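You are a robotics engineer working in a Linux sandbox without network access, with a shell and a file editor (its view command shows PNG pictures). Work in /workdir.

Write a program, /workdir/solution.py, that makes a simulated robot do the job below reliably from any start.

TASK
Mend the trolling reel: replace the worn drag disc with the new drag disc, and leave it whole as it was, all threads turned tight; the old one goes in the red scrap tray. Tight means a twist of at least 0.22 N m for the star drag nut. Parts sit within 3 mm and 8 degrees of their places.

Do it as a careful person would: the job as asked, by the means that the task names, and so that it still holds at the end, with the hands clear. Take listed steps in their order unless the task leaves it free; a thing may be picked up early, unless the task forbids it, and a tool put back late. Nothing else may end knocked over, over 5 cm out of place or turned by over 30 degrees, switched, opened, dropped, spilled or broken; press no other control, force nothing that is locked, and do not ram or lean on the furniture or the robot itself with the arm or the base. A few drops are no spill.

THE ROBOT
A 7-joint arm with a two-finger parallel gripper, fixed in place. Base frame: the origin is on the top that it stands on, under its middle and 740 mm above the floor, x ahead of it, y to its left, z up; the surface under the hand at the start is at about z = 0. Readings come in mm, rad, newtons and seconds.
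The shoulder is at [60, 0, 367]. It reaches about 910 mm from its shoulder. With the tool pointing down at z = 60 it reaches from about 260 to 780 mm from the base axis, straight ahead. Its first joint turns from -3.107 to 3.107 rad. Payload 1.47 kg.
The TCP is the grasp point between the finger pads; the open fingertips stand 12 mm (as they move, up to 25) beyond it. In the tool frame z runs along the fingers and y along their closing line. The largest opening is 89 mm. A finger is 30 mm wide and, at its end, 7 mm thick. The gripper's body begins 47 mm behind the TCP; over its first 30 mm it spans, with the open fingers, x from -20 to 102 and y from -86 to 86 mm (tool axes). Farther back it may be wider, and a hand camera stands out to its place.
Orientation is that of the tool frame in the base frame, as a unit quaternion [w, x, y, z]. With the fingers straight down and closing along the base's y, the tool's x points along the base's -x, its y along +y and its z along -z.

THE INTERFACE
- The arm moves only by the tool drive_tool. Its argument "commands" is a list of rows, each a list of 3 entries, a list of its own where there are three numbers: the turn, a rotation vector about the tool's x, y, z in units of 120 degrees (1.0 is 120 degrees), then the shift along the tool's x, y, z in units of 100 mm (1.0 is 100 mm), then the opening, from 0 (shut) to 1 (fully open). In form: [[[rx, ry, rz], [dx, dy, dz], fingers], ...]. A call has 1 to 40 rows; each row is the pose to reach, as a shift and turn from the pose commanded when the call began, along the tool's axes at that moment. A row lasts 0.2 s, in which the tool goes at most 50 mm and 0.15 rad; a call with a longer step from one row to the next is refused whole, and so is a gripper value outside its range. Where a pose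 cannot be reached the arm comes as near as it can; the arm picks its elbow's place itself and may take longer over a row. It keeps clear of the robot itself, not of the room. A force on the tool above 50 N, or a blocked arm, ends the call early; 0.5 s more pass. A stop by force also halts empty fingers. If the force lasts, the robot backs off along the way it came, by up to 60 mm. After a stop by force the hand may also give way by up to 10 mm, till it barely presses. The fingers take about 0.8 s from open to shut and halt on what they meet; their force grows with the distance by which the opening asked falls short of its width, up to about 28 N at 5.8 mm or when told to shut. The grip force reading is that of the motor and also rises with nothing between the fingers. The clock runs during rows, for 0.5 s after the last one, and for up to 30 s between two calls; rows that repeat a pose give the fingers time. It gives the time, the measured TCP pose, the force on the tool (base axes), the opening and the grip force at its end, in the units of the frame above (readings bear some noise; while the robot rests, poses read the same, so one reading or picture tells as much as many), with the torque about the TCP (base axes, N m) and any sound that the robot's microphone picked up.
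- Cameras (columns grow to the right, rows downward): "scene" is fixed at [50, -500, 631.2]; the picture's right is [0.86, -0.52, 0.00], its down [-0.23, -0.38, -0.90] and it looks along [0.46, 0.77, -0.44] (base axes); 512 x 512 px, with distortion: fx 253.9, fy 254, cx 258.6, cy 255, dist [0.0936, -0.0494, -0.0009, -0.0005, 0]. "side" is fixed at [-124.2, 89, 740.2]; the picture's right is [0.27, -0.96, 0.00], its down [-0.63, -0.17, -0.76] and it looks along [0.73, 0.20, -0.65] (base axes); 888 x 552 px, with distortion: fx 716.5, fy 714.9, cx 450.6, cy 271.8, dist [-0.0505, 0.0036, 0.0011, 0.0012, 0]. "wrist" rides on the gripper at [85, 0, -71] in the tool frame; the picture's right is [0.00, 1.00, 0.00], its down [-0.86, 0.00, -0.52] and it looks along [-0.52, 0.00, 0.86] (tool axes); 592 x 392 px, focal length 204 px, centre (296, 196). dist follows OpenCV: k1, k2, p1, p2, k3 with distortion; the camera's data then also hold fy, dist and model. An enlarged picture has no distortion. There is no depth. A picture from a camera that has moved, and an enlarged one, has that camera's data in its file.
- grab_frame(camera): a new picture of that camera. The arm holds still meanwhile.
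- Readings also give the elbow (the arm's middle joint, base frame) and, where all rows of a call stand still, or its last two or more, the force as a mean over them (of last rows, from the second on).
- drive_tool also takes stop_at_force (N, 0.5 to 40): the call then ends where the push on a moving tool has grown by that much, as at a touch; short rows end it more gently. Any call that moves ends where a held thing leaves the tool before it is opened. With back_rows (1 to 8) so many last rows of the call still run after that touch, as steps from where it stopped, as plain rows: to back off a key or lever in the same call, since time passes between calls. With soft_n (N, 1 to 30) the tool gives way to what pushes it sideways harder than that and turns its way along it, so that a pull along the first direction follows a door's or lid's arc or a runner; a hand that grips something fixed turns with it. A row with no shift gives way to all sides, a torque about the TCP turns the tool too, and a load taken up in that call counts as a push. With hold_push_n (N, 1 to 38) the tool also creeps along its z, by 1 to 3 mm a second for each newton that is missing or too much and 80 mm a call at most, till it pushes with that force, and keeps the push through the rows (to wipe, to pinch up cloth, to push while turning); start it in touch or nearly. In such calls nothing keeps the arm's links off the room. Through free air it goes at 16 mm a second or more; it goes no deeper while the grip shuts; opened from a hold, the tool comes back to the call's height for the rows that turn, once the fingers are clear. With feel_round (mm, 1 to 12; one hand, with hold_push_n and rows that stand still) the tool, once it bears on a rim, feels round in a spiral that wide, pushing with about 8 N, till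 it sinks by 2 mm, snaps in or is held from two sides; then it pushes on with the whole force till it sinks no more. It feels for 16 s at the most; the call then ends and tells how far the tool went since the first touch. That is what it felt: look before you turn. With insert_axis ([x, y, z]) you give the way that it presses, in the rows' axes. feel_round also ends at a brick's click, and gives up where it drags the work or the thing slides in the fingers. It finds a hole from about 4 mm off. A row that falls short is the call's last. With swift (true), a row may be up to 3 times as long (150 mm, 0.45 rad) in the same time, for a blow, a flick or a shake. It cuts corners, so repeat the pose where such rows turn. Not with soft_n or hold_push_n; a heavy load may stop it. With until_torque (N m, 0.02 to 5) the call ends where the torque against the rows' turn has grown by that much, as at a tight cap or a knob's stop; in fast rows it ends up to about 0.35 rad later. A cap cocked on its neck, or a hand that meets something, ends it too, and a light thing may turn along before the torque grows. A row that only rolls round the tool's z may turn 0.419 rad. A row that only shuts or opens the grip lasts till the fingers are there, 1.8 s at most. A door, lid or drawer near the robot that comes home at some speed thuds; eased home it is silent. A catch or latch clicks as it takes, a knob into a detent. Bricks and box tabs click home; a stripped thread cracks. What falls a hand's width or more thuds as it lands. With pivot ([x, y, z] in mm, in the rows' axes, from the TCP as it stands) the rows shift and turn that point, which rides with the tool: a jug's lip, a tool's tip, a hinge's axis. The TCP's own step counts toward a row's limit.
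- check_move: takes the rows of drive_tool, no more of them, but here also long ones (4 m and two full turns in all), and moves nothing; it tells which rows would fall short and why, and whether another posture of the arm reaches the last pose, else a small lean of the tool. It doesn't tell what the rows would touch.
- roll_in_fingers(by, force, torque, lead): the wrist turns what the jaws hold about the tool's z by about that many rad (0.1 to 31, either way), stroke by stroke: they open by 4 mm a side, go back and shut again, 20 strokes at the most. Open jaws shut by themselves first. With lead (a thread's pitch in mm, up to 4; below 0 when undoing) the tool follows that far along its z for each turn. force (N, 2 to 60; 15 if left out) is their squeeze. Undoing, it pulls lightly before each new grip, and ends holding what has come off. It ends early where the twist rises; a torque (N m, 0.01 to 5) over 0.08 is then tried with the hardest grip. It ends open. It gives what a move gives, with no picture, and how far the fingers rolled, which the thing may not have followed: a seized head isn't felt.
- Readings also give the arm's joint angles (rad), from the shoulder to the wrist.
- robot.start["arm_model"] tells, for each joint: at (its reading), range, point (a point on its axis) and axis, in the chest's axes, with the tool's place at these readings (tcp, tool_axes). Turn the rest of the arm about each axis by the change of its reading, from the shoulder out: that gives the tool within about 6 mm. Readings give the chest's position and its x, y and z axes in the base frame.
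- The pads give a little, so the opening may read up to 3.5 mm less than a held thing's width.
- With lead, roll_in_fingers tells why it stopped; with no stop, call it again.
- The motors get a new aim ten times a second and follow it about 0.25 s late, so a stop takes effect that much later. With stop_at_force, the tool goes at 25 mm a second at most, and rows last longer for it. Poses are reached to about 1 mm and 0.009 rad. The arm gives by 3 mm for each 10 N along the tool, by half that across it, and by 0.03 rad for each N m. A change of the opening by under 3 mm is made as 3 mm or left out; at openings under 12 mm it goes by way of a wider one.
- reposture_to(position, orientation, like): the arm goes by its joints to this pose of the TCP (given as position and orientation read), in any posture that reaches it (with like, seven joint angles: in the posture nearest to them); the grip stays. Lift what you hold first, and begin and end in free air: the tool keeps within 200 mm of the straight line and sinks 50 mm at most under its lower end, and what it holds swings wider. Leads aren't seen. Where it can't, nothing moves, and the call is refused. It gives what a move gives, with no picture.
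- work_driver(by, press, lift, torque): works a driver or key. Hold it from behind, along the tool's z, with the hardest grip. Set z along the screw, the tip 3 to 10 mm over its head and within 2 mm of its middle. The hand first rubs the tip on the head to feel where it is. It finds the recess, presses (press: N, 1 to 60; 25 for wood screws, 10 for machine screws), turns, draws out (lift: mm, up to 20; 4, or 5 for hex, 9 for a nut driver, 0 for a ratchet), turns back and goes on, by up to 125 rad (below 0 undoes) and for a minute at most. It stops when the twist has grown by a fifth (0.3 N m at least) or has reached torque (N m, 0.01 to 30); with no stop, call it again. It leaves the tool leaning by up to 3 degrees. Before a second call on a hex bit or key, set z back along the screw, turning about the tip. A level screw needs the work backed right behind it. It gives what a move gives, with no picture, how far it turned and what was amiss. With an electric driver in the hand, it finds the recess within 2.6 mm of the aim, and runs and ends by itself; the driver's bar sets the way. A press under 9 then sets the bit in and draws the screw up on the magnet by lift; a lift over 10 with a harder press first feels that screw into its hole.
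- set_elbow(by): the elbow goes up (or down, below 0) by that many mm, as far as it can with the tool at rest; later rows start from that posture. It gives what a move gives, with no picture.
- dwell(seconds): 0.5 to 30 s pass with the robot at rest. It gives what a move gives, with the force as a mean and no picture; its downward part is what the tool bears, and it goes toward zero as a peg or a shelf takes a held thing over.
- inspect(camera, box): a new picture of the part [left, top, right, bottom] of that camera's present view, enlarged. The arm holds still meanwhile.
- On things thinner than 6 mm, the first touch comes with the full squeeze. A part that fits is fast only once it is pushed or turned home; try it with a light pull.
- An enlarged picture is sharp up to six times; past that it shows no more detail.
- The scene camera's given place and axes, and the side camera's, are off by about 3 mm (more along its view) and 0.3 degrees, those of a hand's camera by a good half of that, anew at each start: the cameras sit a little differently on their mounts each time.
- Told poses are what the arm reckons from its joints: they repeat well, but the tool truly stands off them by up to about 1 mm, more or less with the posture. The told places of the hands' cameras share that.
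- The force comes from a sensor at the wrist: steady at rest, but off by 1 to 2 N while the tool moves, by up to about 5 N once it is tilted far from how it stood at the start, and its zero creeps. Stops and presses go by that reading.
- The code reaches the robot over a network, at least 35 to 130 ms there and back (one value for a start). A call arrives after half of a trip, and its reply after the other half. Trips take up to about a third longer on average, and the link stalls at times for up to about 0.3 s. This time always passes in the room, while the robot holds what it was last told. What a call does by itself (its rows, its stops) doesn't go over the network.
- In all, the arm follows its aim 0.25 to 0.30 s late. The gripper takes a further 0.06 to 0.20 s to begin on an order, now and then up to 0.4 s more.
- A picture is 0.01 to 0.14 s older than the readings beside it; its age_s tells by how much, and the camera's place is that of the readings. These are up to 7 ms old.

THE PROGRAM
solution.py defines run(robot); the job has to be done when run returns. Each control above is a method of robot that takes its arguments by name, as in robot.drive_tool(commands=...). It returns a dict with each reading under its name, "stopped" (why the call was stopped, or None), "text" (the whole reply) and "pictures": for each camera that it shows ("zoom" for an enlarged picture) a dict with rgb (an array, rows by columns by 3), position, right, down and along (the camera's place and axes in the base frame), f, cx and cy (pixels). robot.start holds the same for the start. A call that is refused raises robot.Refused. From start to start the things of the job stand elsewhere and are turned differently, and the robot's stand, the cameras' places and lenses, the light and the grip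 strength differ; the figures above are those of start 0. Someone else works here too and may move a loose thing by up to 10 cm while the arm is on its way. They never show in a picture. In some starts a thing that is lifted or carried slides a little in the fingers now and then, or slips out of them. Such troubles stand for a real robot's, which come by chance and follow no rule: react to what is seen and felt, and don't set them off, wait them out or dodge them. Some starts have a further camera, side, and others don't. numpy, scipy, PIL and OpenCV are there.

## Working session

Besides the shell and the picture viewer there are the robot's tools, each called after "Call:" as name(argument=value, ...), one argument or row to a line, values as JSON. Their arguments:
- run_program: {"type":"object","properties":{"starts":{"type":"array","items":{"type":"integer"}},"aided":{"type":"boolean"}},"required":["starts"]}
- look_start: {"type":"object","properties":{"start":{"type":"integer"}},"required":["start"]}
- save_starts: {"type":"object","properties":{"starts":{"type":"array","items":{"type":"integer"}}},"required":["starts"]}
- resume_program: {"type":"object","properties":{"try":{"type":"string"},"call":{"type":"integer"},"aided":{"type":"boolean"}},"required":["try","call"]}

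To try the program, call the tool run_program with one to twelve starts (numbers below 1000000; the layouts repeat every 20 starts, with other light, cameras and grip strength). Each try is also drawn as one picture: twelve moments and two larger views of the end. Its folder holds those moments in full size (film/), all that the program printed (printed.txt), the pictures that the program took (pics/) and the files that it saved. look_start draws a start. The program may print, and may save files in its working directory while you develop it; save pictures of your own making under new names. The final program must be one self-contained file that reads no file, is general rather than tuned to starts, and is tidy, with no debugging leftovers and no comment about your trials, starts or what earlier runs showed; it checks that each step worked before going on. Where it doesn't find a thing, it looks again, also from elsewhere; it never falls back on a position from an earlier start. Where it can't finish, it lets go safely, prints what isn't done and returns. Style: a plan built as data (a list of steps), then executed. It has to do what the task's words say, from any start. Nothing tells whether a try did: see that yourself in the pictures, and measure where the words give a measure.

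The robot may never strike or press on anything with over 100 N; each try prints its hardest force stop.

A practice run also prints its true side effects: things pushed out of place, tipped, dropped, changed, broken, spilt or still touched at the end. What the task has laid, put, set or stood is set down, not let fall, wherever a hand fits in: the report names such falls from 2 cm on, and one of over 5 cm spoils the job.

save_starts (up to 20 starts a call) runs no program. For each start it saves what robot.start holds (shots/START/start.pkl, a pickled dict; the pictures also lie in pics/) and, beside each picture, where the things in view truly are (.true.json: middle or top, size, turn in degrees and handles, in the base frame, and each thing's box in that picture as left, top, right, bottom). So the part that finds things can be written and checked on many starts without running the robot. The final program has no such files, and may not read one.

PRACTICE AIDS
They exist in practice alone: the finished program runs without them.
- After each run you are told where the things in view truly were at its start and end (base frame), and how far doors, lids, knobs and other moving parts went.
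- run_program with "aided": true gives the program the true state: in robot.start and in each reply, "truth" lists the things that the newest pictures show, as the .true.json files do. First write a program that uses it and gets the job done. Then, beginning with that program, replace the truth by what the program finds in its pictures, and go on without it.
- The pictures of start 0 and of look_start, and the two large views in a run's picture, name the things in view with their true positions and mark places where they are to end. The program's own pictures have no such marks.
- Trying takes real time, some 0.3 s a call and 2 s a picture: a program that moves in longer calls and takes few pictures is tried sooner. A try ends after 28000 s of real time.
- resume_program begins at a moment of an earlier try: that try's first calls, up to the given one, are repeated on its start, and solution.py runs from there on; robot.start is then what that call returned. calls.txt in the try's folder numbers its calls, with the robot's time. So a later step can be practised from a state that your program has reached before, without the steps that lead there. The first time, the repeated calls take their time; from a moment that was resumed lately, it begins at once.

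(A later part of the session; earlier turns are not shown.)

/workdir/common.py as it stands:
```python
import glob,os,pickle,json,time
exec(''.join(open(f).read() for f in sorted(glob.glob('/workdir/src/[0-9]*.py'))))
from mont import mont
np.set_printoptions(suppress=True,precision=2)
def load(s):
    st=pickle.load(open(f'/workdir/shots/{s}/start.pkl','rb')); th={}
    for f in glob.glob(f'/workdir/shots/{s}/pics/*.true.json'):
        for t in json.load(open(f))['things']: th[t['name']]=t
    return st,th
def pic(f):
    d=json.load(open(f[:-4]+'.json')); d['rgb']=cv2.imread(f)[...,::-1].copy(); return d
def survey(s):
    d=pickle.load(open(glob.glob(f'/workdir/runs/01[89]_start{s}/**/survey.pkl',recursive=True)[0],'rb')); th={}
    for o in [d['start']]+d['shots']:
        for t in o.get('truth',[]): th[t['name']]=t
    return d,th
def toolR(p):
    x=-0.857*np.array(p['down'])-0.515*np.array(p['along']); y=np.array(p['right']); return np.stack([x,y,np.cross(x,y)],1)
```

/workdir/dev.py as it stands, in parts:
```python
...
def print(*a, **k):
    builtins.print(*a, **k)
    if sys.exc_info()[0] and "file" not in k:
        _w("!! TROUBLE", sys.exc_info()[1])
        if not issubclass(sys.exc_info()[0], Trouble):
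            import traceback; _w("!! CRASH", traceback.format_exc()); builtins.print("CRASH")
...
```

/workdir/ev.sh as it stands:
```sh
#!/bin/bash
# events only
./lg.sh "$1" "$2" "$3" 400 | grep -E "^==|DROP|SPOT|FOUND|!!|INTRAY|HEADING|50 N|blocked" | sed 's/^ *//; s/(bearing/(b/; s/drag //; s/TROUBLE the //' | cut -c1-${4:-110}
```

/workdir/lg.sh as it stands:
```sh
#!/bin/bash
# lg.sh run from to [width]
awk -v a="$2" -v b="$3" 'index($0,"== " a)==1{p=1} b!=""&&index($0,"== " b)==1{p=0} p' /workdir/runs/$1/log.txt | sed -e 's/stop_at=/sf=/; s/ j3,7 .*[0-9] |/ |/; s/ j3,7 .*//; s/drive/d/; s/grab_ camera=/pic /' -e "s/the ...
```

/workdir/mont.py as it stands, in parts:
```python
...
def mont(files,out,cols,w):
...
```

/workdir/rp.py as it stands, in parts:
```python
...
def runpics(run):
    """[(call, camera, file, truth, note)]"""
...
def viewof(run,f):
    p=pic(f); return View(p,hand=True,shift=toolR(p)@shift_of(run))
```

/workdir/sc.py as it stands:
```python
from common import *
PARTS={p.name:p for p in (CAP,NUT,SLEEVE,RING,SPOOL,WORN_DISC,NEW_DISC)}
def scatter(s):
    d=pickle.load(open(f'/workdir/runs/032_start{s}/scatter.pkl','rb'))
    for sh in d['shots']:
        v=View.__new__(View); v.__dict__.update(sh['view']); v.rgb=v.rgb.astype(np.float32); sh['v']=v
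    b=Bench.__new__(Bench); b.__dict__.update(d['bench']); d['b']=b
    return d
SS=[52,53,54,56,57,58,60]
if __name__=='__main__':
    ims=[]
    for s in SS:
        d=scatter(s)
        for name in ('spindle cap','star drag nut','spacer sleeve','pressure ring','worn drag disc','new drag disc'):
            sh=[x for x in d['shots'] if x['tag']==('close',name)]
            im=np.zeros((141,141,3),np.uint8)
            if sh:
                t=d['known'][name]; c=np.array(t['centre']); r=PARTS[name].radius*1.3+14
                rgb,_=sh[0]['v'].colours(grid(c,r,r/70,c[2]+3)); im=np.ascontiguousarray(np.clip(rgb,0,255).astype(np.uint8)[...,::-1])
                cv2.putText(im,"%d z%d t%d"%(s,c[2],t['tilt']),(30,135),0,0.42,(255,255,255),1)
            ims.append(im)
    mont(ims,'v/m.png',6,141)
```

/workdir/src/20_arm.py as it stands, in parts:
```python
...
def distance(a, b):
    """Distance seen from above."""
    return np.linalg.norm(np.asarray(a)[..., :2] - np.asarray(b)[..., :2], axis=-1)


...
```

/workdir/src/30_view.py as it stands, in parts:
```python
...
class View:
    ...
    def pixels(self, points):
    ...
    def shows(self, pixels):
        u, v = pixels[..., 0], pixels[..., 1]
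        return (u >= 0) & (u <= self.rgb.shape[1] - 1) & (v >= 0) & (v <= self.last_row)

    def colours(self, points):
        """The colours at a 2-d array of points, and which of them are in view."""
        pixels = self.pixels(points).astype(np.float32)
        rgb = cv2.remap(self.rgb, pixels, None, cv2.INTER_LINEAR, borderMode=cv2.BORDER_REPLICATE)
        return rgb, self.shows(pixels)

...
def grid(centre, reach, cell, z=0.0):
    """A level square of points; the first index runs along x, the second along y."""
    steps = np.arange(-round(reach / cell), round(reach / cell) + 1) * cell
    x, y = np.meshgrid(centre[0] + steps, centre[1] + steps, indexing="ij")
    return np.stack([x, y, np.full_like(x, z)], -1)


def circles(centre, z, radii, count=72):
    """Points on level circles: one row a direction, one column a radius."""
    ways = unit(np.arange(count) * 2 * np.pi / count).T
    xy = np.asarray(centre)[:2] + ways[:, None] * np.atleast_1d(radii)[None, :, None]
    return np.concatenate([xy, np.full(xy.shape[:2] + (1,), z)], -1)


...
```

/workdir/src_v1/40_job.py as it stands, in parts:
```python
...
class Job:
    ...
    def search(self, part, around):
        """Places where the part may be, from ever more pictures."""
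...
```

Call:
run_program(
  starts=[160,161,162,163,164,165,166,167,168,169],
  aided=true,
)

```text
start 160: the program ran to its end; ended at 557 s after 279 calls; force stops 0; side effects: none; picture: runs/039_start160/film.png
truly, at the start (base frame, mm): new drag disc middle [502.0, 216.0, 17.0], turned -30.0 degrees; reel spool middle [380.0, 285.0, 63.0], turned 0.0 degrees; pressure ring middle [380.0, 285.0, 82.0], turned 0.0 degrees; spacer sleeve middle [380.0, 285.0, 93.0], turned 0.0 degrees; star drag nut middle [380.0, 285.0, 107.0], turned 0.0 degrees; spindle cap middle [380.0, 285.0, 127.0], turned 0.0 degrees; red scrap tray inside top [692.0, 269.0, 4.0], turned -23.0 degrees; peg stand middle [502.0, 216.0, 12.0], turned -30.0 degrees
truly, at the end (base frame, mm): new drag disc middle [502.0, 216.0, 17.0], turned -30.0 degrees; reel spool middle [380.0, 285.0, 63.0], turned 0.0 degrees; pressure ring middle [325.0, 339.0, 33.0], turned 51.0 degrees; spacer sleeve middle [597.0, 75.0, 7.0], turned -18.0 degrees; star drag nut middle [460.0, 117.0, 7.0], turned 77.0 degrees; spindle cap middle [332.0, 116.0, 8.0], turned 23.0 degrees; red scrap tray inside top [692.0, 269.0, 4.0], turned -23.0 degrees; peg stand middle [502.0, 216.0, 12.0], turned -30.0 degrees; leaflet middle [480.0, 503.0, 133.0], turned -16.0 degrees
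take off the sleeve: the spacer sleeve slipped out of the fingers
take off the pressure ring: the pressure ring slipped out of the fingers
take off the pressure ring: the pressure ring is not to be seen
take off the pressure ring: the pressure ring is not to be seen
take off the pressure ring: the pressure ring is not to be seen
take off the pressure ring: the pressure ring is not to be seen
take off the pressure ring: the pressure ring is not to be seen
take off the pressure ring: the pressure ring is not to be seen
Not done: take off the pressure ring; take off the spool; take off the worn disc; put the worn disc in the tray; fit the new disc; fit the spool; fit the pressure ring; fit the sleeve; screw the nut tight; push on the cap; move the hand clear

start 161: the program ran to its end; ended at 850 s after 415 calls; force stops 0; side effects: none; picture: runs/039_start161/film.png
truly, at the start (base frame, mm): new drag disc middle [536.0, 239.0, 17.0], turned 3.0 degrees; reel spool middle [330.0, 285.0, 63.0], turned 0.0 degrees; pressure ring middle [330.0, 285.0, 82.0], turned 0.0 degrees; spacer sleeve middle [330.0, 285.0, 93.0], turned 0.0 degrees; star drag nut middle [330.0, 285.0, 107.0], turned 0.0 degrees; spindle cap middle [330.0, 285.0, 127.0], turned 0.0 degrees; red scrap tray inside top [667.0, 361.0, 4.0], turned -3.0 degrees; peg stand middle [536.0, 239.0, 12.0], turned 3.0 degrees
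truly, at the end (base frame, mm): new drag disc middle [330.0, 285.0, 37.0], turned -66.0 degrees; reel spool middle [330.0, 285.0, 63.0], turned 0.0 degrees; pressure ring middle [330.0, 285.0, 82.0], turned -52.0 degrees; spacer sleeve middle [330.0, 285.0, 93.0], turned 0.0 degrees; star drag nut middle [552.0, 102.0, 21.0], turned 153.0 degrees; spindle cap middle [427.0, 141.0, 8.0], turned 21.0 degrees; worn drag disc middle [668.0, 363.0, 7.0], turned 130.0 degrees; red scrap tray inside top [667.0, 361.0, 4.0], turned -3.0 degrees; peg stand middle [536.0, 240.0, 12.0], turned 3.0 degrees
take off the spool: the reel spool slipped out of the fingers
fit the new disc: the new drag disc slipped out of the fingers
fit the pressure ring: the fingers shut on 0 mm, not on the pressure ring
screw the nut tight: the star drag nut slipped out of the fingers
screw the nut tight: the star drag nut is not to be seen
screw the nut tight: the star drag nut is not to be seen
screw the nut tight: the star drag nut is not to be seen
screw the nut tight: the star drag nut is not to be seen
screw the nut tight: the star drag nut is not to be seen
screw the nut tight: the star drag nut is not to be seen
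Not done: screw the nut tight; push on the cap; move the hand clear

start 162: the program ran to its end; ended at 820 s after 399 calls; force stops 0; side effects: none; picture: runs/039_start162/film.png
truly, at the start (base frame, mm): new drag disc middle [274.0, -542.0, 17.0], turned -85.0 degrees; reel spool middle [285.0, -330.0, 63.0], turned -90.0 degrees; pressure ring middle [285.0, -330.0, 82.0], turned -90.0 degrees; spacer sleeve middle [285.0, -330.0, 93.0], turned -90.0 degrees; star drag nut middle [285.0, -330.0, 107.0], turned -90.0 degrees; spindle cap middle [285.0, -330.0, 127.0], turned -90.0 degrees; red scrap tray inside top [214.0, -694.0, 4.0], turned -76.0 degrees; leaflet middle [507.0, -312.0, 133.0], turned -79.0 degrees
truly, at the end (base frame, mm): new drag disc middle [285.0, -330.0, 37.0], turned -153.0 degrees; reel spool middle [285.0, -330.0, 63.0], turned -86.0 degrees; pressure ring middle [285.0, -330.0, 82.0], turned -88.0 degrees; spacer sleeve middle [285.0, -330.0, 93.0], turned -90.0 degrees; star drag nut middle [285.0, -330.0, 107.0], turned 90.0 degrees; spindle cap middle [189.0, -475.0, 8.0], turned -75.0 degrees; worn drag disc middle [211.0, -696.0, 7.0], turned -142.0 degrees; red scrap tray inside top [214.0, -694.0, 4.0], turned -76.0 degrees; peg stand middle [274.0, -542.0, 12.0], turned -85.0 degrees; leaflet middle [507.0, -312.0, 133.0], turned -79.0 degrees; red scrap tray middle [214.0, -694.0, 11.0], turned -76.0 degrees
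take off the pressure ring: the pressure ring slipped out of the fingers
fit the new disc: the new drag disc slipped out of the fingers
fit the new disc: the fingers shut on 0 mm, not on the new drag disc
screw the nut tight: the star drag nut slipped out of the fingers
screw the nut tight: the fingers lost the nut's spokes
screw the nut tight: the fingers shut on 18 mm, not on the star drag nut
screw the nut tight: the fingers shut on 17 mm, not on the star drag nut
screw the nut tight: the star drag nut is not to be seen
screw the nut tight: the star drag nut is not to be seen
screw the nut tight: the star drag nut is not to be seen
Not done: screw the nut tight; push on the cap; move the hand clear

start 163: the program ran to its end; ended at 1232 s after 607 calls; force stops 0; side effects: reel cap on the floor; picture: runs/039_start163/film.png
truly, at the start (base frame, mm): new drag disc middle [230.0, -495.0, 17.0], turned -106.0 degrees; reel spool middle [285.0, -330.0, 63.0], turned -90.0 degrees; pressure ring middle [285.0, -330.0, 82.0], turned -90.0 degrees; spacer sleeve middle [285.0, -330.0, 93.0], turned -90.0 degrees; star drag nut middle [285.0, -330.0, 107.0], turned -90.0 degrees; spindle cap middle [285.0, -330.0, 127.0], turned -90.0 degrees; red scrap tray inside top [267.0, -669.0, 4.0], turned -69.0 degrees; peg stand middle [230.0, -495.0, 12.0], turned -106.0 degrees; red scrap tray middle [267.0, -669.0, 11.0], turned -69.0 degrees
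truly, at the end (base frame, mm): new drag disc middle [285.0, -330.0, 37.0], turned 180.0 degrees; reel spool middle [285.0, -330.0, 63.0], turned -90.0 degrees; pressure ring middle [285.0, -331.0, 82.0], turned -90.0 degrees; spacer sleeve middle [285.0, -330.0, 93.0], turned 7.0 degrees; star drag nut middle [285.0, -330.0, 107.0], turned 146.0 degrees; spindle cap middle [-506.0, -311.0, -732.0], turned -40.0 degrees; worn drag disc middle [265.0, -671.0, 7.0], turned -148.0 degrees; red scrap tray inside top [267.0, -669.0, 4.0], turned -69.0 degrees; red scrap tray middle [267.0, -669.0, 11.0], turned -69.0 degrees; peg stand middle [230.0, -495.0, 12.0], turned -106.0 degrees
take off the cap: the spindle cap slipped out of the fingers
fit the spool: the reel spool slipped out of the fingers
fit the pressure ring: the pressure ring slipped out of the fingers
fit the pressure ring: the pressure ring slipped out of the fingers
fit the pressure ring: the pressure ring slipped out of the fingers
fit the sleeve: the spacer sleeve slipped out of the fingers
screw the nut tight: the star drag nut slipped out of the fingers
screw the nut tight: the fingers shut on 8 mm, not on the star drag nut
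screw the nut tight: the fingers shut on 8 mm, not on the star drag nut
screw the nut tight: the star drag nut sticks
push on the cap: the spindle cap slipped out of the fingers
push on the cap: the spindle cap slipped out of the fingers
push on the cap: the spindle cap is not to be seen
push on the cap: the spindle cap is not to be seen
push on the cap: the spindle cap is not to be seen
push on the cap: the spindle cap is not to be seen
push on the cap: the spindle cap is not to be seen
Not done: push on the cap; move the hand clear

start 164: the program ran to its end; ended at 793 s after 390 calls; force stops 0; side effects: none; picture: runs/039_start164/film.png
truly, at the start (base frame, mm): new drag disc middle [511.0, 120.0, 17.0], turned -12.0 degrees; reel spool middle [330.0, 185.0, 63.0], turned 0.0 degrees; pressure ring middle [330.0, 185.0, 82.0], turned 0.0 degrees; spacer sleeve middle [330.0, 185.0, 93.0], turned 0.0 degrees; star drag nut middle [330.0, 185.0, 107.0], turned 0.0 degrees; spindle cap middle [330.0, 185.0, 127.0], turned 0.0 degrees; red scrap tray inside top [663.0, 278.0, 4.0], turned 15.0 degrees; peg stand middle [511.0, 120.0, 12.0], turned -12.0 degrees; leaflet middle [365.0, 473.0, 133.0], turned -1.0 degrees; red scrap tray middle [663.0, 278.0, 11.0], turned 15.0 degrees
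truly, at the end (base frame, mm): new drag disc middle [330.0, 185.0, 37.0], turned 4.0 degrees; reel spool middle [330.0, 185.0, 63.0], turned -3.0 degrees; pressure ring middle [330.0, 185.0, 82.0], turned -2.0 degrees; spacer sleeve middle [330.0, 185.0, 93.0], turned 1.0 degrees; star drag nut middle [330.0, 185.0, 107.0], turned 43.0 degrees; spindle cap middle [330.0, 185.0, 127.0], turned -59.0 degrees; worn drag disc middle [661.0, 280.0, 7.0], turned 70.0 degrees; red scrap tray inside top [663.0, 278.0, 4.0], turned 15.0 degrees; peg stand middle [511.0, 120.0, 12.0], turned -12.0 degrees; leaflet middle [365.0, 473.0, 133.0], turned -1.0 degrees
fit the spool: the reel spool slipped out of the fingers
fit the pressure ring: the pressure ring slipped out of the fingers
fit the pressure ring: the pressure ring slipped out of the fingers
The reel is mended.

start 165: the program ran to its end; ended at 926 s after 439 calls; force stops 0; side effects: none; picture: runs/039_start165/film.png
truly, at the start (base frame, mm): new drag disc middle [558.0, 307.0, 17.0], turned -8.0 degrees; reel spool middle [380.0, 285.0, 63.0], turned 0.0 degrees; pressure ring middle [380.0, 285.0, 82.0], turned 0.0 degrees; spacer sleeve middle [380.0, 285.0, 93.0], turned 0.0 degrees; star drag nut middle [380.0, 285.0, 107.0], turned 0.0 degrees; spindle cap middle [380.0, 285.0, 127.0], turned 0.0 degrees; red scrap tray inside top [561.0, 131.0, 4.0], turned 27.0 degrees; leaflet middle [447.0, 506.0, 133.0], turned -7.0 degrees
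truly, at the end (base frame, mm): new drag disc middle [380.0, 284.0, 37.0], turned 95.0 degrees; reel spool middle [380.0, 285.0, 63.0], turned 0.0 degrees; pressure ring middle [380.0, 285.0, 82.0], turned -2.0 degrees; spacer sleeve middle [381.0, 285.0, 93.0], turned 0.0 degrees; star drag nut middle [380.0, 285.0, 107.0], turned -77.0 degrees; spindle cap middle [380.0, 285.0, 127.0], turned 32.0 degrees; worn drag disc middle [563.0, 129.0, 7.0], turned -17.0 degrees; red scrap tray inside top [561.0, 131.0, 4.0], turned 27.0 degrees; leaflet middle [447.0, 506.0, 133.0], turned -7.0 degrees; peg stand middle [562.0, 305.0, 12.0], turned -6.0 degrees; red scrap tray middle [561.0, 131.0, 11.0], turned 27.0 degrees
take off the nut: the star drag nut slipped out of the fingers
fit the new disc: the new drag disc slipped out of the fingers
fit the spool: the reel spool slipped out of the fingers
screw the nut tight: the star drag nut slipped out of the fingers
The reel is mended.

start 166: the program ran to its end; ended at 316 s after 164 calls; force stops 0; side effects: none; picture: runs/039_start166/film.png
truly, at the start (base frame, mm): new drag disc middle [184.0, 627.0, 17.0], turned 58.0 degrees; reel spool middle [103.0, 506.0, 63.0], turned 45.0 degrees; pressure ring middle [103.0, 506.0, 82.0], turned 45.0 degrees; spacer sleeve middle [103.0, 506.0, 93.0], turned 45.0 degrees; star drag nut middle [103.0, 506.0, 107.0], turned 45.0 degrees; spindle cap middle [103.0, 506.0, 127.0], turned 45.0 degrees; red scrap tray inside top [345.0, 558.0, 4.0], turned 38.0 degrees; leaflet middle [-112.0, 633.0, 133.0], turned 56.0 degrees; peg stand middle [184.0, 627.0, 12.0], turned 58.0 degrees
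truly, at the end (base frame, mm): new drag disc middle [184.0, 627.0, 17.0], turned 58.0 degrees; reel spool middle [103.0, 506.0, 63.0], turned 45.0 degrees; pressure ring middle [103.0, 506.0, 82.0], turned 45.0 degrees; spacer sleeve middle [-31.0, 508.0, 9.0], turned -4.0 degrees; star drag nut middle [271.0, 426.0, 7.0], turned 125.0 degrees; spindle cap middle [199.0, 361.0, 8.0], turned 68.0 degrees; red scrap tray inside top [345.0, 558.0, 4.0], turned 38.0 degrees; leaflet middle [-112.0, 633.0, 133.0], turned 56.0 degrees; peg stand middle [184.0, 627.0, 12.0], turned 58.0 degrees
take off the sleeve: the spacer sleeve slipped out of the fingers
take off the sleeve: the fingers shut on 0 mm, not on the spacer sleeve
take off the sleeve: the fingers shut on 0 mm, not on the spacer sleeve
take off the sleeve: the fingers shut on 0 mm, not on the spacer sleeve
take off the sleeve: the fingers shut on 0 mm, not on the spacer sleeve
take off the sleeve: the fingers shut on 0 mm, not on the spacer sleeve
take off the sleeve: the fingers shut on 0 mm, not on the spacer sleeve
Not done: take off the sleeve; take off the pressure ring; take off the spool; take off the worn disc; put the worn disc in the tray; fit the new disc; fit the spool; fit the pressure ring; fit the sleeve; screw the nut tight; push on the cap; move the hand clear

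start 167: the program ran to its end; ended at 697 s after 351 calls; force stops 0; side effects: none; picture: runs/039_start167/film.png
truly, at the start (base frame, mm): new drag disc middle [502.0, 336.0, 17.0], turned -18.0 degrees; reel spool middle [330.0, 285.0, 63.0], turned 0.0 degrees; pressure ring middle [330.0, 285.0, 82.0], turned 0.0 degrees; spacer sleeve middle [330.0, 285.0, 93.0], turned 0.0 degrees; star drag nut middle [330.0, 285.0, 107.0], turned 0.0 degrees; spindle cap middle [330.0, 285.0, 127.0], turned 0.0 degrees; red scrap tray inside top [695.0, 225.0, 4.0], turned 14.0 degrees
truly, at the end (base frame, mm): new drag disc middle [330.0, 285.0, 37.0], turned 51.0 degrees; reel spool middle [330.0, 285.0, 63.0], turned 0.0 degrees; pressure ring middle [330.0, 285.0, 82.0], turned -1.0 degrees; spacer sleeve middle [330.0, 285.0, 93.0], turned 59.0 degrees; star drag nut middle [330.0, 285.0, 107.0], turned -70.0 degrees; spindle cap middle [330.0, 285.0, 127.0], turned 0.0 degrees; worn drag disc middle [695.0, 230.0, 7.0], turned 71.0 degrees; red scrap tray inside top [696.0, 225.0, 4.0], turned 14.0 degrees; leaflet middle [263.0, 551.0, 133.0], turned 6.0 degrees; peg stand middle [502.0, 336.0, 12.0], turned -18.0 degrees
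take off the cap: the spindle cap slipped out of the fingers
take off the nut: the star drag nut slipped out of the fingers
fit the sleeve: the spacer sleeve slipped out of the fingers
The reel is mended.

start 168: the program ran to its end; ended at 684 s after 337 calls; force stops 0; side effects: none; picture: runs/039_start168/film.png
truly, at the start (base frame, mm): new drag disc middle [499.0, 121.0, 17.0], turned 32.0 degrees; reel spool middle [330.0, 185.0, 63.0], turned 0.0 degrees; pressure ring middle [330.0, 185.0, 82.0], turned 0.0 degrees; spacer sleeve middle [330.0, 185.0, 93.0], turned 0.0 degrees; star drag nut middle [330.0, 185.0, 107.0], turned 0.0 degrees; spindle cap middle [330.0, 185.0, 127.0], turned 0.0 degrees; red scrap tray inside top [674.0, 105.0, 4.0], turned 8.0 degrees; leaflet middle [405.0, 458.0, 133.0], turned 2.0 degrees; peg stand middle [499.0, 121.0, 12.0], turned 32.0 degrees
truly, at the end (base frame, mm): 
take off the sleeve: the spacer sleeve slipped out of the fingers
put the worn disc in the tray: the worn drag disc slipped out of the fingers
fit the new disc: the new drag disc slipped out of the fingers
fit the new disc: the new drag disc is not to be seen
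fit the new disc: the new drag disc is not to be seen
fit the new disc: the new drag disc is not to be seen
fit the new disc: the new drag disc is not to be seen
fit the new disc: the new drag disc is not to be seen
fit the new disc: the new drag disc is not to be seen
Not done: fit the new disc; fit the spool; fit the pressure ring; fit the sleeve; screw the nut tight; push on the cap; move the hand clear

start 169: the program ran to its end; ended at 748 s after 369 calls; force stops 0; side effects: none; picture: runs/039_start169/film.png
truly, at the start (base frame, mm): new drag disc middle [499.0, 171.0, 17.0], turned 12.0 degrees; reel spool middle [330.0, 235.0, 63.0], turned 0.0 degrees; pressure ring middle [330.0, 235.0, 82.0], turned 0.0 degrees; spacer sleeve middle [330.0, 235.0, 93.0], turned 0.0 degrees; star drag nut middle [330.0, 235.0, 107.0], turned 0.0 degrees; spindle cap middle [330.0, 235.0, 127.0], turned 0.0 degrees; red scrap tray inside top [705.0, 286.0, 4.0], turned 9.0 degrees; leaflet middle [459.0, 490.0, 133.0], turned -5.0 degrees
truly, at the end (base frame, mm): new drag disc middle [330.0, 235.0, 37.0], turned -14.0 degrees; reel spool middle [330.0, 235.0, 63.0], turned 0.0 degrees; pressure ring middle [330.0, 235.0, 82.0], turned 0.0 degrees; spacer sleeve middle [330.0, 235.0, 93.0], turned -69.0 degrees; star drag nut middle [330.0, 235.0, 107.0], turned 105.0 degrees; spindle cap middle [330.0, 235.0, 127.0], turned 71.0 degrees; worn drag disc middle [706.0, 289.0, 7.0], turned 88.0 degrees; red scrap tray inside top [705.0, 286.0, 4.0], turned 9.0 degrees; peg stand middle [499.0, 171.0, 12.0], turned 12.0 degrees; leaflet middle [459.0, 490.0, 133.0], turned -5.0 degrees
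take off the cap: the spindle cap slipped out of the fingers
take off the sleeve: the spacer sleeve slipped out of the fingers
fit the sleeve: the spacer sleeve slipped out of the fingers
screw the nut tight: the fingers shut on 0 mm, not on the star drag nut
The reel is mended.
```

```bash
cd /workdir && ./lg.sh 039_start162 "screw the nut" "" 900 | sed -E 's/\| .*(nut \[[^;]*);.*/| \1/' | cut -c1-150 | awk '/FOUND/{c++} c>=2' | sed -n '1,60p' | grep -v "SPOT"; echo; ./ev.sh 039_start166 "take off the sleeve" "" | head -14;  ./lg.sh 039_start166 "take off the sleeve" "" 900 | sed -E 's/\| .*(sleeve \[[^;]*);.*/| \1/' | cut -c1-130 | awk '/FOUND/{c++} c==1' | head -12
```

```text
   FOUND star drag nut [ 195.7 -403.1] foot 0.0 turn 11 posture 0
   HEADING -169 (bearing -71) [ 0.   0.  18.5]
 279 d15  t563 p[194.9,-403.4,164.7] F[-0.1,-0.2,0.0] Tz-0.01 w55.7
 280 d36 sf=4 t571 p[195.9,-402.8,28.3] F[0.6,-0.4,0.0] Tz-0.01 w55.7
 281 d6 sf=4 t573 p[196.0,-403.1,22.1] F[0.0,0.2,0.7] Tz-0.01 w55.7 | stop 6: force; [line]
 282 d1 sf=10 t574 p[196.2,-403.2,23.0] F[0.1,-0.2,0.0] Tz-0.01 w55.7
 283 d1  t576 p[195.9,-403.2,24.2] F[0.4,0.1,3.5] Tz0.01 w42.0
 284 d30 sf=10 t582 p[195.4,-403.2,170.7] F[0.4,-0.6,-0.5] Tz-0.01 w42.0
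   HEADING -82 (bearing -82) [ 0.   0.  18.5]
 285 d18  t586 p[117.7,-409.8,55.1] F[0.4,-0.4,-0.5] Tz-0.01 w42.0
 286 d24 sf=3 t590 p[117.7,-410.8,23.9] F[0.1,-0.4,0.1] Tz-0.01 w42.0 | stop 14: force; [line]
 287 d1  t591 p[117.6,-410.7,23.9] F[0.2,-0.3,-0.2] Tz-0.01 w42.0
 288 d1  t592 p[117.6,-410.7,23.8] F[0.1,0.0,-0.2] Tz-0.01 w56.1
 289 d5  t593 p[117.4,-409.9,164.9] F[0.3,-0.2,-0.6] Tz-0.02 w56.1
 290 d3  t595 p[108.1,-341.0,165.2] F[0.2,-0.5,-0.4] Tz-0.02 w88.9
 291 pic wrist | 
   FOUND star drag nut [ 117.8 -411.1] foot 0.0 turn -22 posture 0
   HEADING -82 (bearing -82) [ 0.   0.  18.5]
 292 d7  t597 p[117.6,-411.1,53.9] F[0.1,-0.1,-0.1] Tz-0.01 w56.1
 293 d9 sf=4 t599 p[118.1,-411.5,25.5] F[-0.1,0.0,-0.1] Tz-0.02 w56.1
 294 d1  t601 p[118.0,-411.2,25.5] F[0.3,-0.1,-0.1] Tz-0.01 w42.0
 295 d3 sf=10 t602 p[117.9,-411.3,40.5] F[0.5,-0.2,-0.1] Tz-0.01 w42.0
 296 d13  t605 p[285.7,-330.4,165.6] F[0.0,-0.4,-0.3] Tz-0.01 w42.0
 297 d16 sf=4 t609 p[285.8,-330.9,125.4] F[0.4,-0.1,-0.1] Tz-0.01 w42.0 | stop 16: force; [line]
 298 d1  t610 p[285.8,-330.9,125.4] F[0.2,0.0,0.0] Tz-0.02 w42.0
 299 d1  t611 p[285.8,-330.9,125.4] F[0.1,0.0,0.0] Tz-0.01 w56.1
 300 d7  t613 p[286.1,-330.4,125.7] F[0.1,-0.3,-0.6] Tz-0.01 w56.1
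 301 d2  t614 p[285.5,-329.5,132.8] F[0.2,0.1,-0.4] Tz-0.01 w56.1
 302 d1  t616 p[285.8,-330.0,134.3] F[-0.2,0.5,2.8] Tz-0.02 w17.2
!! TROUBLE the fingers lost the nut's spokes
 303 pic wrist | nut [285,-330,107] y90 t180
 304 d1  t617 p[285.5,-330.1,133.4] F[0.2,-0.7,1.2] Tz-0.01 w31.2
 305 d7 sf=15 t619 p[285.0,-330.3,164.9] F[-0.2,-0.1,-0.3] Tz-0.01 w31.2
   HEADING -89 (bearing -56) [ 0.   0.  18.5]
 306 d18  t623 p[284.9,-330.7,164.5] F[-0.1,-0.1,-0.4] Tz-0.01 w56.3
 307 d10 sf=4 t626 p[285.2,-330.2,133.3] F[0.0,-0.1,-0.3] Tz-0.01 w56.1
 308 d1  t627 p[285.2,-330.4,134.0] F[0.0,-0.5,1.9] Tz-0.01 w18.0
!! TROUBLE the fingers shut on 18 mm, not on the star drag nut
 309 pic wrist | nut [285,-330,107] y90 t180
 310 d1  t628 p[285.2,-330.5,133.6] F[0.2,-0.5,1.9] Tz-0.01 w31.7
 311 d7 sf=15 t630 p[285.4,-330.5,164.4] F[0.2,-0.2,-0.4] Tz-0.01 w31.9
   HEADING -149 (bearing -56) [ 0.   0.  18.5]
 312 d10  t633 p[286.0,-330.3,165.0] F[0.2,-0.4,-0.3] Tz-0.01 w56.1
 313 d10 sf=4 t635 p[285.4,-330.4,132.4] F[0.3,0.0,-0.2] Tz-0.01 w56.1
 314 d1  t637 p[285.5,-330.6,134.2] F[-0.3,0.4,3.0] Tz-0.01 w17.2
!! TROUBLE the fingers shut on 17 mm, not on the star drag nut
 315 pic wrist | nut [286,-330,107] y90 t180
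 316 d1  t638 p[285.5,-330.3,133.8] F[0.5,-0.8,1.8] Tz0.00 w31.2
 317 d7 sf=15 t640 p[285.7,-330.5,164.4] F[0.2,-0.2,-0.2] Tz-0.01 w31.2
 318 d15  t644 p[246.3,-272.4,165.3] F[0.1,0.0,-0.1] Tz-0.01 w88.9
 319 pic wrist | nut [285,-330,107] y90 t180
 320 d7  t646 p[286.1,-330.3,270.5] F[0.2,-0.2,-0.3] Tz-0.01 w88.9
 321 pic wrist | nut [285,-330,107] y90 t180
 322 d18  t650 p[285.5,-330.6,269.6] F[0.0,0.0,-0.2] Tz-0.01 w88.9
 323 pic wrist | nut [285,-330,107] y90 t180
 324 d35  t658 p[285.6,-330.3,269.6] F[0.0,-0.1,-0.3] Tz-0.02 w88.9

== take off the sleeve
HEADING 77 (b 77) [ 0.   0.  20.3]
DROP spacer sleeve at [122. 399. 172.] spindle [103. 505.]
!! spacer sleeve slipped out of the fingers
SPOT spacer sleeve 0.05 (array([144., 379.]), 0.0, 1)
SPOT spacer sleeve 0.21 (array([274., 411.]), 0.0, 1)
SPOT spacer sleeve 1.43 (array([-28., 507.]), 0.0, 1)
SPOT spacer sleeve 1.55 (array([-30., 506.]), 0.0, 1)
FOUND spacer sleeve [-29.8 506.4] foot 0.0 turn 90 posture 1
HEADING 90 (b 100) [-10.    0.   20.3]
!! fingers shut on 0 mm, not on the spacer sleeve
SPOT spacer sleeve 1.54 (array([-30., 506.]), 0.0, 1)
FOUND spacer sleeve [-29.8 506.4] foot 0.0 turn 90 posture 1
HEADING 90 (b 100) [-10.    0.   20.3]
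   FOUND spacer sleeve [-29.8 506.4] foot 0.0 turn 90 posture 1
   HEADING 90 (bearing 100) [-10.    0.   20.3]
 112 d3  t209 p[-29.6,516.5,164.6] F[0.1,-0.2,0.2] Tz0.01 w34.0
 113 d36 sf=4 t216 p[-30.1,516.5,42.3] F[0.3,0.1,0.6] Tz0.01 w34.0 | stop 30: force; [line]
 114 d1 sf=10 t216 p[-30.0,516.1,43.1] F[0.4,0.0,0.1] Tz0.01 w34.0
 115 d1  t218 p[-30.0,516.2,43.1] F[0.3,-0.1,0.1] Tz0.01 w0.0
!! TROUBLE the fingers shut on 0 mm, not on the spacer sleeve
 116 pic wrist | sleeve [-31,508,9] y-4 t90
 117 d1  t219 p[-29.9,516.1,44.1] F[0.6,-0.1,0.2] Tz0.01 w14.0
 118 d25 sf=15 t224 p[-29.6,516.5,165.0] F[0.3,0.0,-0.3] Tz0.01 w14.0
 119 d3  t226 p[-17.2,437.7,165.0] F[0.4,0.4,0.3] Tz0.01 w88.4
 120 pic wrist | sleeve [-31,508,9] y-4 t90
```

```bash
cd /workdir && cat > slips.py <<'EOF'
import glob,re,sys
for f in sorted(glob.glob('runs/0[2-9]*/log.txt')):
    if len(sys.argv)>1 and f[5:8]<sys.argv[1]: continue
    L=open(f).read().split('\n'); step=''
    for i,l in enumerate(L):
        if l.startswith('== '): step=l[3:]
        if 'TROUBLE' in l and 'slipped' in l:
            prev=L[max(0,i-7):i]
            if any('DROP' in p for p in prev): continue
            k=[p for p in L[max(0,i-6):i] if 'left the tool' in p]
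            part=l.split('the ')[1].split(' slipped')[0]; key=part.split()[-1] if 'disc' not in part else part[:4].strip()+' *'
            after=next((re.search(key+r' (\[[^;]*)',x) for x in L[i:i+3] if 'grab' in x),None)
            # last grip
            g=[x for x in L[max(0,i-14):i] if re.match(r'\s*\d+ drive1 +t',x)]
            m=re.search(r'(drive\d+ \S*) *t(\d+) p(\[.*?\])',k[0]) if k else None
            row=re.search(r'row (\d+)',k[0]).group(1) if k else ''
            print(f[5:-8],'|',step[:22],'|',m.group(1) if m else None,'row',row,m.group(3) if m else '','->',after.group(1)[:28] if after else None)
EOF
python3 slips.py; for s in 163 165 167; do grep -o "nut \[[0-9,-]*,107\] y[-0-9]* t[0-9]*" runs/039_start$s/log.txt | tail -1; done
```

```text
020_start0 | fit the spool | drive15  row 4 [554.4,95.6,193.5] -> [554,99,23] y1 t0
020_start10 | fit the spool | drive15  row 1 [101.2,377.9,69.8] -> [102,378,23] y-102 t0
021_start12 | fit the spool | drive16  row 5 [432.9,5.4,196.2] -> [434,6,23] y1 t0
021_start4 | take off the pressure  | drive11  row 6 [385.2,5.9,170.8] -> None
022_start16 | take off the pressure  | drive12  row 12 [153.3,332.4,53.5] -> [151,336,4] y41 t0
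022_start17 | fit the spool | drive3 stop_at=10 row 3 [515.2,75.8,67.3] -> [514,76,23] y10 t0
023_start23 | take off the cap | drive18  row 14 [142.7,-431.4,172.0] -> [123,-383,8] y-91 t90
023_start23 | take off the cap | drive30 stop_at=10 row 29 [124.4,-381.8,167.3] -> [114,-373,8] y-128 t177
024_start43 | fit the spool | drive16  row 4 [29.3,-458.8,177.2] -> [26,-464,23] y-113 t0
024_start43 | fit the spool | drive30 stop_at=10 row 11 [26.2,-464.5,101.4] -> [25,-465,23] y-127 t0
033_start61 | take off the cap | drive15  row 7 [432.0,135.9,173.0] -> [368,191,8] y118 t90
033_start61 | take off the sleeve | drive30 stop_at=10 row 24 [541.1,50.7,141.2] -> [516,53,9] y46 t90
033_start64 | take off the cap | drive15  row 7 [422.3,33.0,172.1] -> [432,-82,8] y-148 t90
033_start64 | take off the sleeve | drive15  row 15 [508.3,203.1,54.4] -> [513,170,7] y30 t180
033_start74 | push on the cap | drive15  row 6 [284.4,-407.7,172.5] -> None
039_start163 | fit the pressure ring | drive30 stop_at=10 row 17 [124.1,-490.6,107.4] -> [124,-490,4] y-83 t0
039_start163 | fit the pressure ring | drive30 stop_at=10 row 9 [124.7,-490.2,65.3] -> [124,-490,4] y-82 t0
039_start163 | push on the cap | drive17  row 16 [92.4,-551.5,171.8] -> [-492,-359,-728] y4 t142
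039_start164 | fit the pressure ring | drive1  row 1 [495.5,34.1,40.7] -> [496,30,4] y0 t0
039_start164 | fit the pressure ring | drive14  row 2 [495.7,34.1,86.1] -> [498,32,4] y2 t0
nut [285,-330,107] y146 t0
nut [380,285,107] y-77 t0
nut [330,285,107] y-70 t0
```

```bash
cd /workdir && ./lg.sh 039_start168 "fit the new" "" 900 | sed -E 's/\| .*(new  \[[^;]*);.*/| \1/' | cut -c1-130 | head -32; ./lg.sh 039_start168 "fit the new" "" 900 | tail -5 | cut -c1-200; ./ev.sh 039_start163 "screw the nut" "push on" | grep -v SPOT | head -30; grep -o "nut \[[^;]*" runs/039_start163/log.txt | uniq | tail -8
```

```text
== fit the new disc
 174 d7  t372 p[433.1,100.7,164.6] F[-0.3,-0.1,0.2] Tz0.01 w88.8
 175 pic wrist | new  [500,127,23] y27 t38
   SPOT new drag disc 1.40 (array([498., 124.]), 14.0, 0)
   FOUND new drag disc [499.6 127.6] foot 14.0 turn 0 posture 0
 176 check4  | every row is in reach
   HEADING 61 (bearing 16) [ 5.6  0.  18.2]
 177 d13  t376 p[501.5,131.9,63.1] F[-0.6,0.0,-0.1] Tz0.06 w60.9
 178 d9 sf=4 t378 p[502.1,131.0,35.8] F[-0.5,-0.1,-0.3] Tz0.06 w60.9
 179 d1  t380 p[501.9,131.0,35.6] F[-0.5,-0.1,0.0] Tz0.06 w46.8
 180 d3 sf=10 t381 p[502.4,130.9,50.5] F[-0.6,-0.3,-0.6] Tz0.04 w46.8
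 181 check3  | every row is in reach
   HEADING 19 (bearing 34) [ 5.6  0.  18.2]
   DROP new drag disc at [418. 159. 166.] spindle [331. 185.]
 182 d7  t383 p[417.7,159.0,166.6] F[-0.5,-0.3,0.0] Tz0.04 w58.5 | heard: thud
 183 d1  t385 p[417.9,158.7,166.3] F[-0.7,-0.3,-0.2] Tz0.04 w0.0
 184 d1  t386 p[417.9,158.7,166.3] F[-0.7,-0.3,-0.2] Tz0.03 w0.0
!! TROUBLE the new drag disc slipped out of the fingers
 185 pic wrist | new  [328,64,23] y27 t90
 186 d1  t387 p[417.9,158.7,166.3] F[-0.7,-0.4,-0.2] Tz0.04 w14.1
 187 d6  t389 p[351.4,126.5,165.1] F[-0.2,-0.2,0.0] Tz0.01 w88.8
 188 pic wrist | new  [328,64,23] y27 t90
   SPOT new drag disc 0.26 (array([391., 143.]), 0.0, 0)
 189 d7  t391 p[415.6,156.1,269.6] F[-0.5,-0.3,0.1] Tz0.01 w88.8
 190 pic wrist | new  [328,64,23] y27 t90
   SPOT new drag disc 0.45 (array([337.,  88.]), 18.0, 0)
 191 d18  t396 p[415.2,155.7,269.5] F[-0.4,-0.2,0.1] Tz0.01 w88.8
 192 pic wrist | 
   SPOT new drag disc 0.36 (array([331.,  82.]), 18.0, 0)
 193 d35  t404 p[415.2,155.7,269.8] F[-0.4,-0.2,0.0] Tz0.00 w88.8
 194 pic wrist | 
   SPOT new drag disc 0.68 (array([329.,  78.]), 18.0, 0)
 335 pic wrist | 
   SPOT new drag disc 0.67 (array([323.,  64.]), 0.0, 0)
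!! TROUBLE the new drag disc is not to be seen
 336 pic wrist | 
 337 d4  t684 p[476.9,-34.1,300.0] F[-0.3,0.3,0.4] Tz0.01 w88.8
== screw the nut tight
FOUND star nut [ 117.1 -410.5] foot 0.0 turn -22 posture 0
HEADING -82 (b -82) [ 0.   0.  18.5]
DROP star nut at [ 285. -330.  170.] spindle [ 285. -330.]
!! star nut slipped out of the fingers
HEADING -82 (b -56) [ 0.   0.  18.5]
!! fingers shut on 8 mm, not on the star nut
HEADING -22 (b -56) [ 0.   0.  18.5]
!! fingers shut on 8 mm, not on the star nut
FOUND star nut [  -0.5 -364.9] foot 0.0 turn -17 posture 0
HEADING -137 (b -99) [ 0.   0.  18.5]
!! star nut sticks
HEADING -82 (b -82) [ 0.   0.  18.5]
FOUND star nut [ 111.6 -391.3] foot 0.0 turn 9 posture 0
HEADING -111 (b -82) [ 0.   0.  18.5]
nut [117,-411,7] y-22 t0
nut [ 117.1 -410.5] foot 0.0 turn -22 posture 0
nut [-1,-365,7] y-137 t0
nut [  -0.5 -364.9] foot 0.0 turn -17 posture 0
nut [-9,-373,145] y-137 t1
nut [111,-391,7] y130 t0
nut [ 111.6 -391.3] foot 0.0 turn 9 posture 0
nut [285,-330,107] y146 t0
```

```bash
cd /workdir && grep -l crack runs/*/log.txt | head; cat rp.py | head -30; cat > edge.py <<'EOF'
from sc import *
from rp import runpics, viewof
ims=[]
for run,name,c in (('runs/039_start161','star drag nut',(552,102,21)),('runs/039_start168','new drag disc',(328,64,23)),('runs/039_start160','pressure ring',(325,339,33))):
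    c=np.array(c,float); L=[]
    for n,cam,f,tr,nx in runpics(run):
        if cam!='wrist': continue
        if n<{'1':330,'8':185,'0':120}[run[-1]]: continue
        v=viewof(run,f)
        if v.shows(v.pixels(circles(c,c[2],35,8))).all(): L.append((distance(c,v.origin)/(v.origin[2]-c[2]),n,v))
    L.sort(key=lambda a:a[0]); seen=[]
    for s,n,v in L:
        if any(np.linalg.norm(v.origin-o)<20 for o in seen): continue
        seen.append(v.origin)
        im=np.ascontiguousarray(np.clip(v.colours(grid(c,45,0.5,c[2]))[0],0,255).astype(np.uint8)[...,::-1])
        cv2.putText(im,"n%d s%.2f z%.0f"%(n,s,v.origin[2]),(20,175),0,0.4,(255,255,255),1); ims.append(im)
        if len(seen)==5: break
    ims+= [np.zeros((181,181,3),np.uint8)]*(5-len(seen))
mont(ims,'v/m.png',5,181)
EOF
python3 edge.py
```

```text
# run pictures with their truth
from common import *
import re
def runpics(run):
    """[(call, camera, file, truth, note)]"""
    files=sorted(glob.glob(f'{run}/pics/*.png')); files=[f for f in files if not os.path.basename(f).startswith('000')]
    log=open(f'{run}/log.txt').read().split('\n')
    calls=[(i,l) for i,l in enumerate(log) if re.match(r'\s*\d+ (grab_|inspe)',l)]
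    out=[]; step=None
    for (i,l),f in zip(calls,files):
        n=int(l.split()[0]); tf=f'{run}/truth_{n:03d}.json'
        tr={t['name']:t for t in json.load(open(tf))} if os.path.exists(tf) else {}
        out.append((n,os.path.basename(f)[4:-4],f,tr,log[i+1] if i+1<len(log) else ''))
    assert len(calls)==len(files),(len(calls),len(files))
    return out
def shift_of(run):
    m=re.search(r'shift \[(.*?)\]',open(f'{run}/log.txt').read()); return np.array([float(x) for x in m.group(1).split()])
def viewof(run,f):
    p=pic(f); return View(p,hand=True,shift=toolR(p)@shift_of(run))
```

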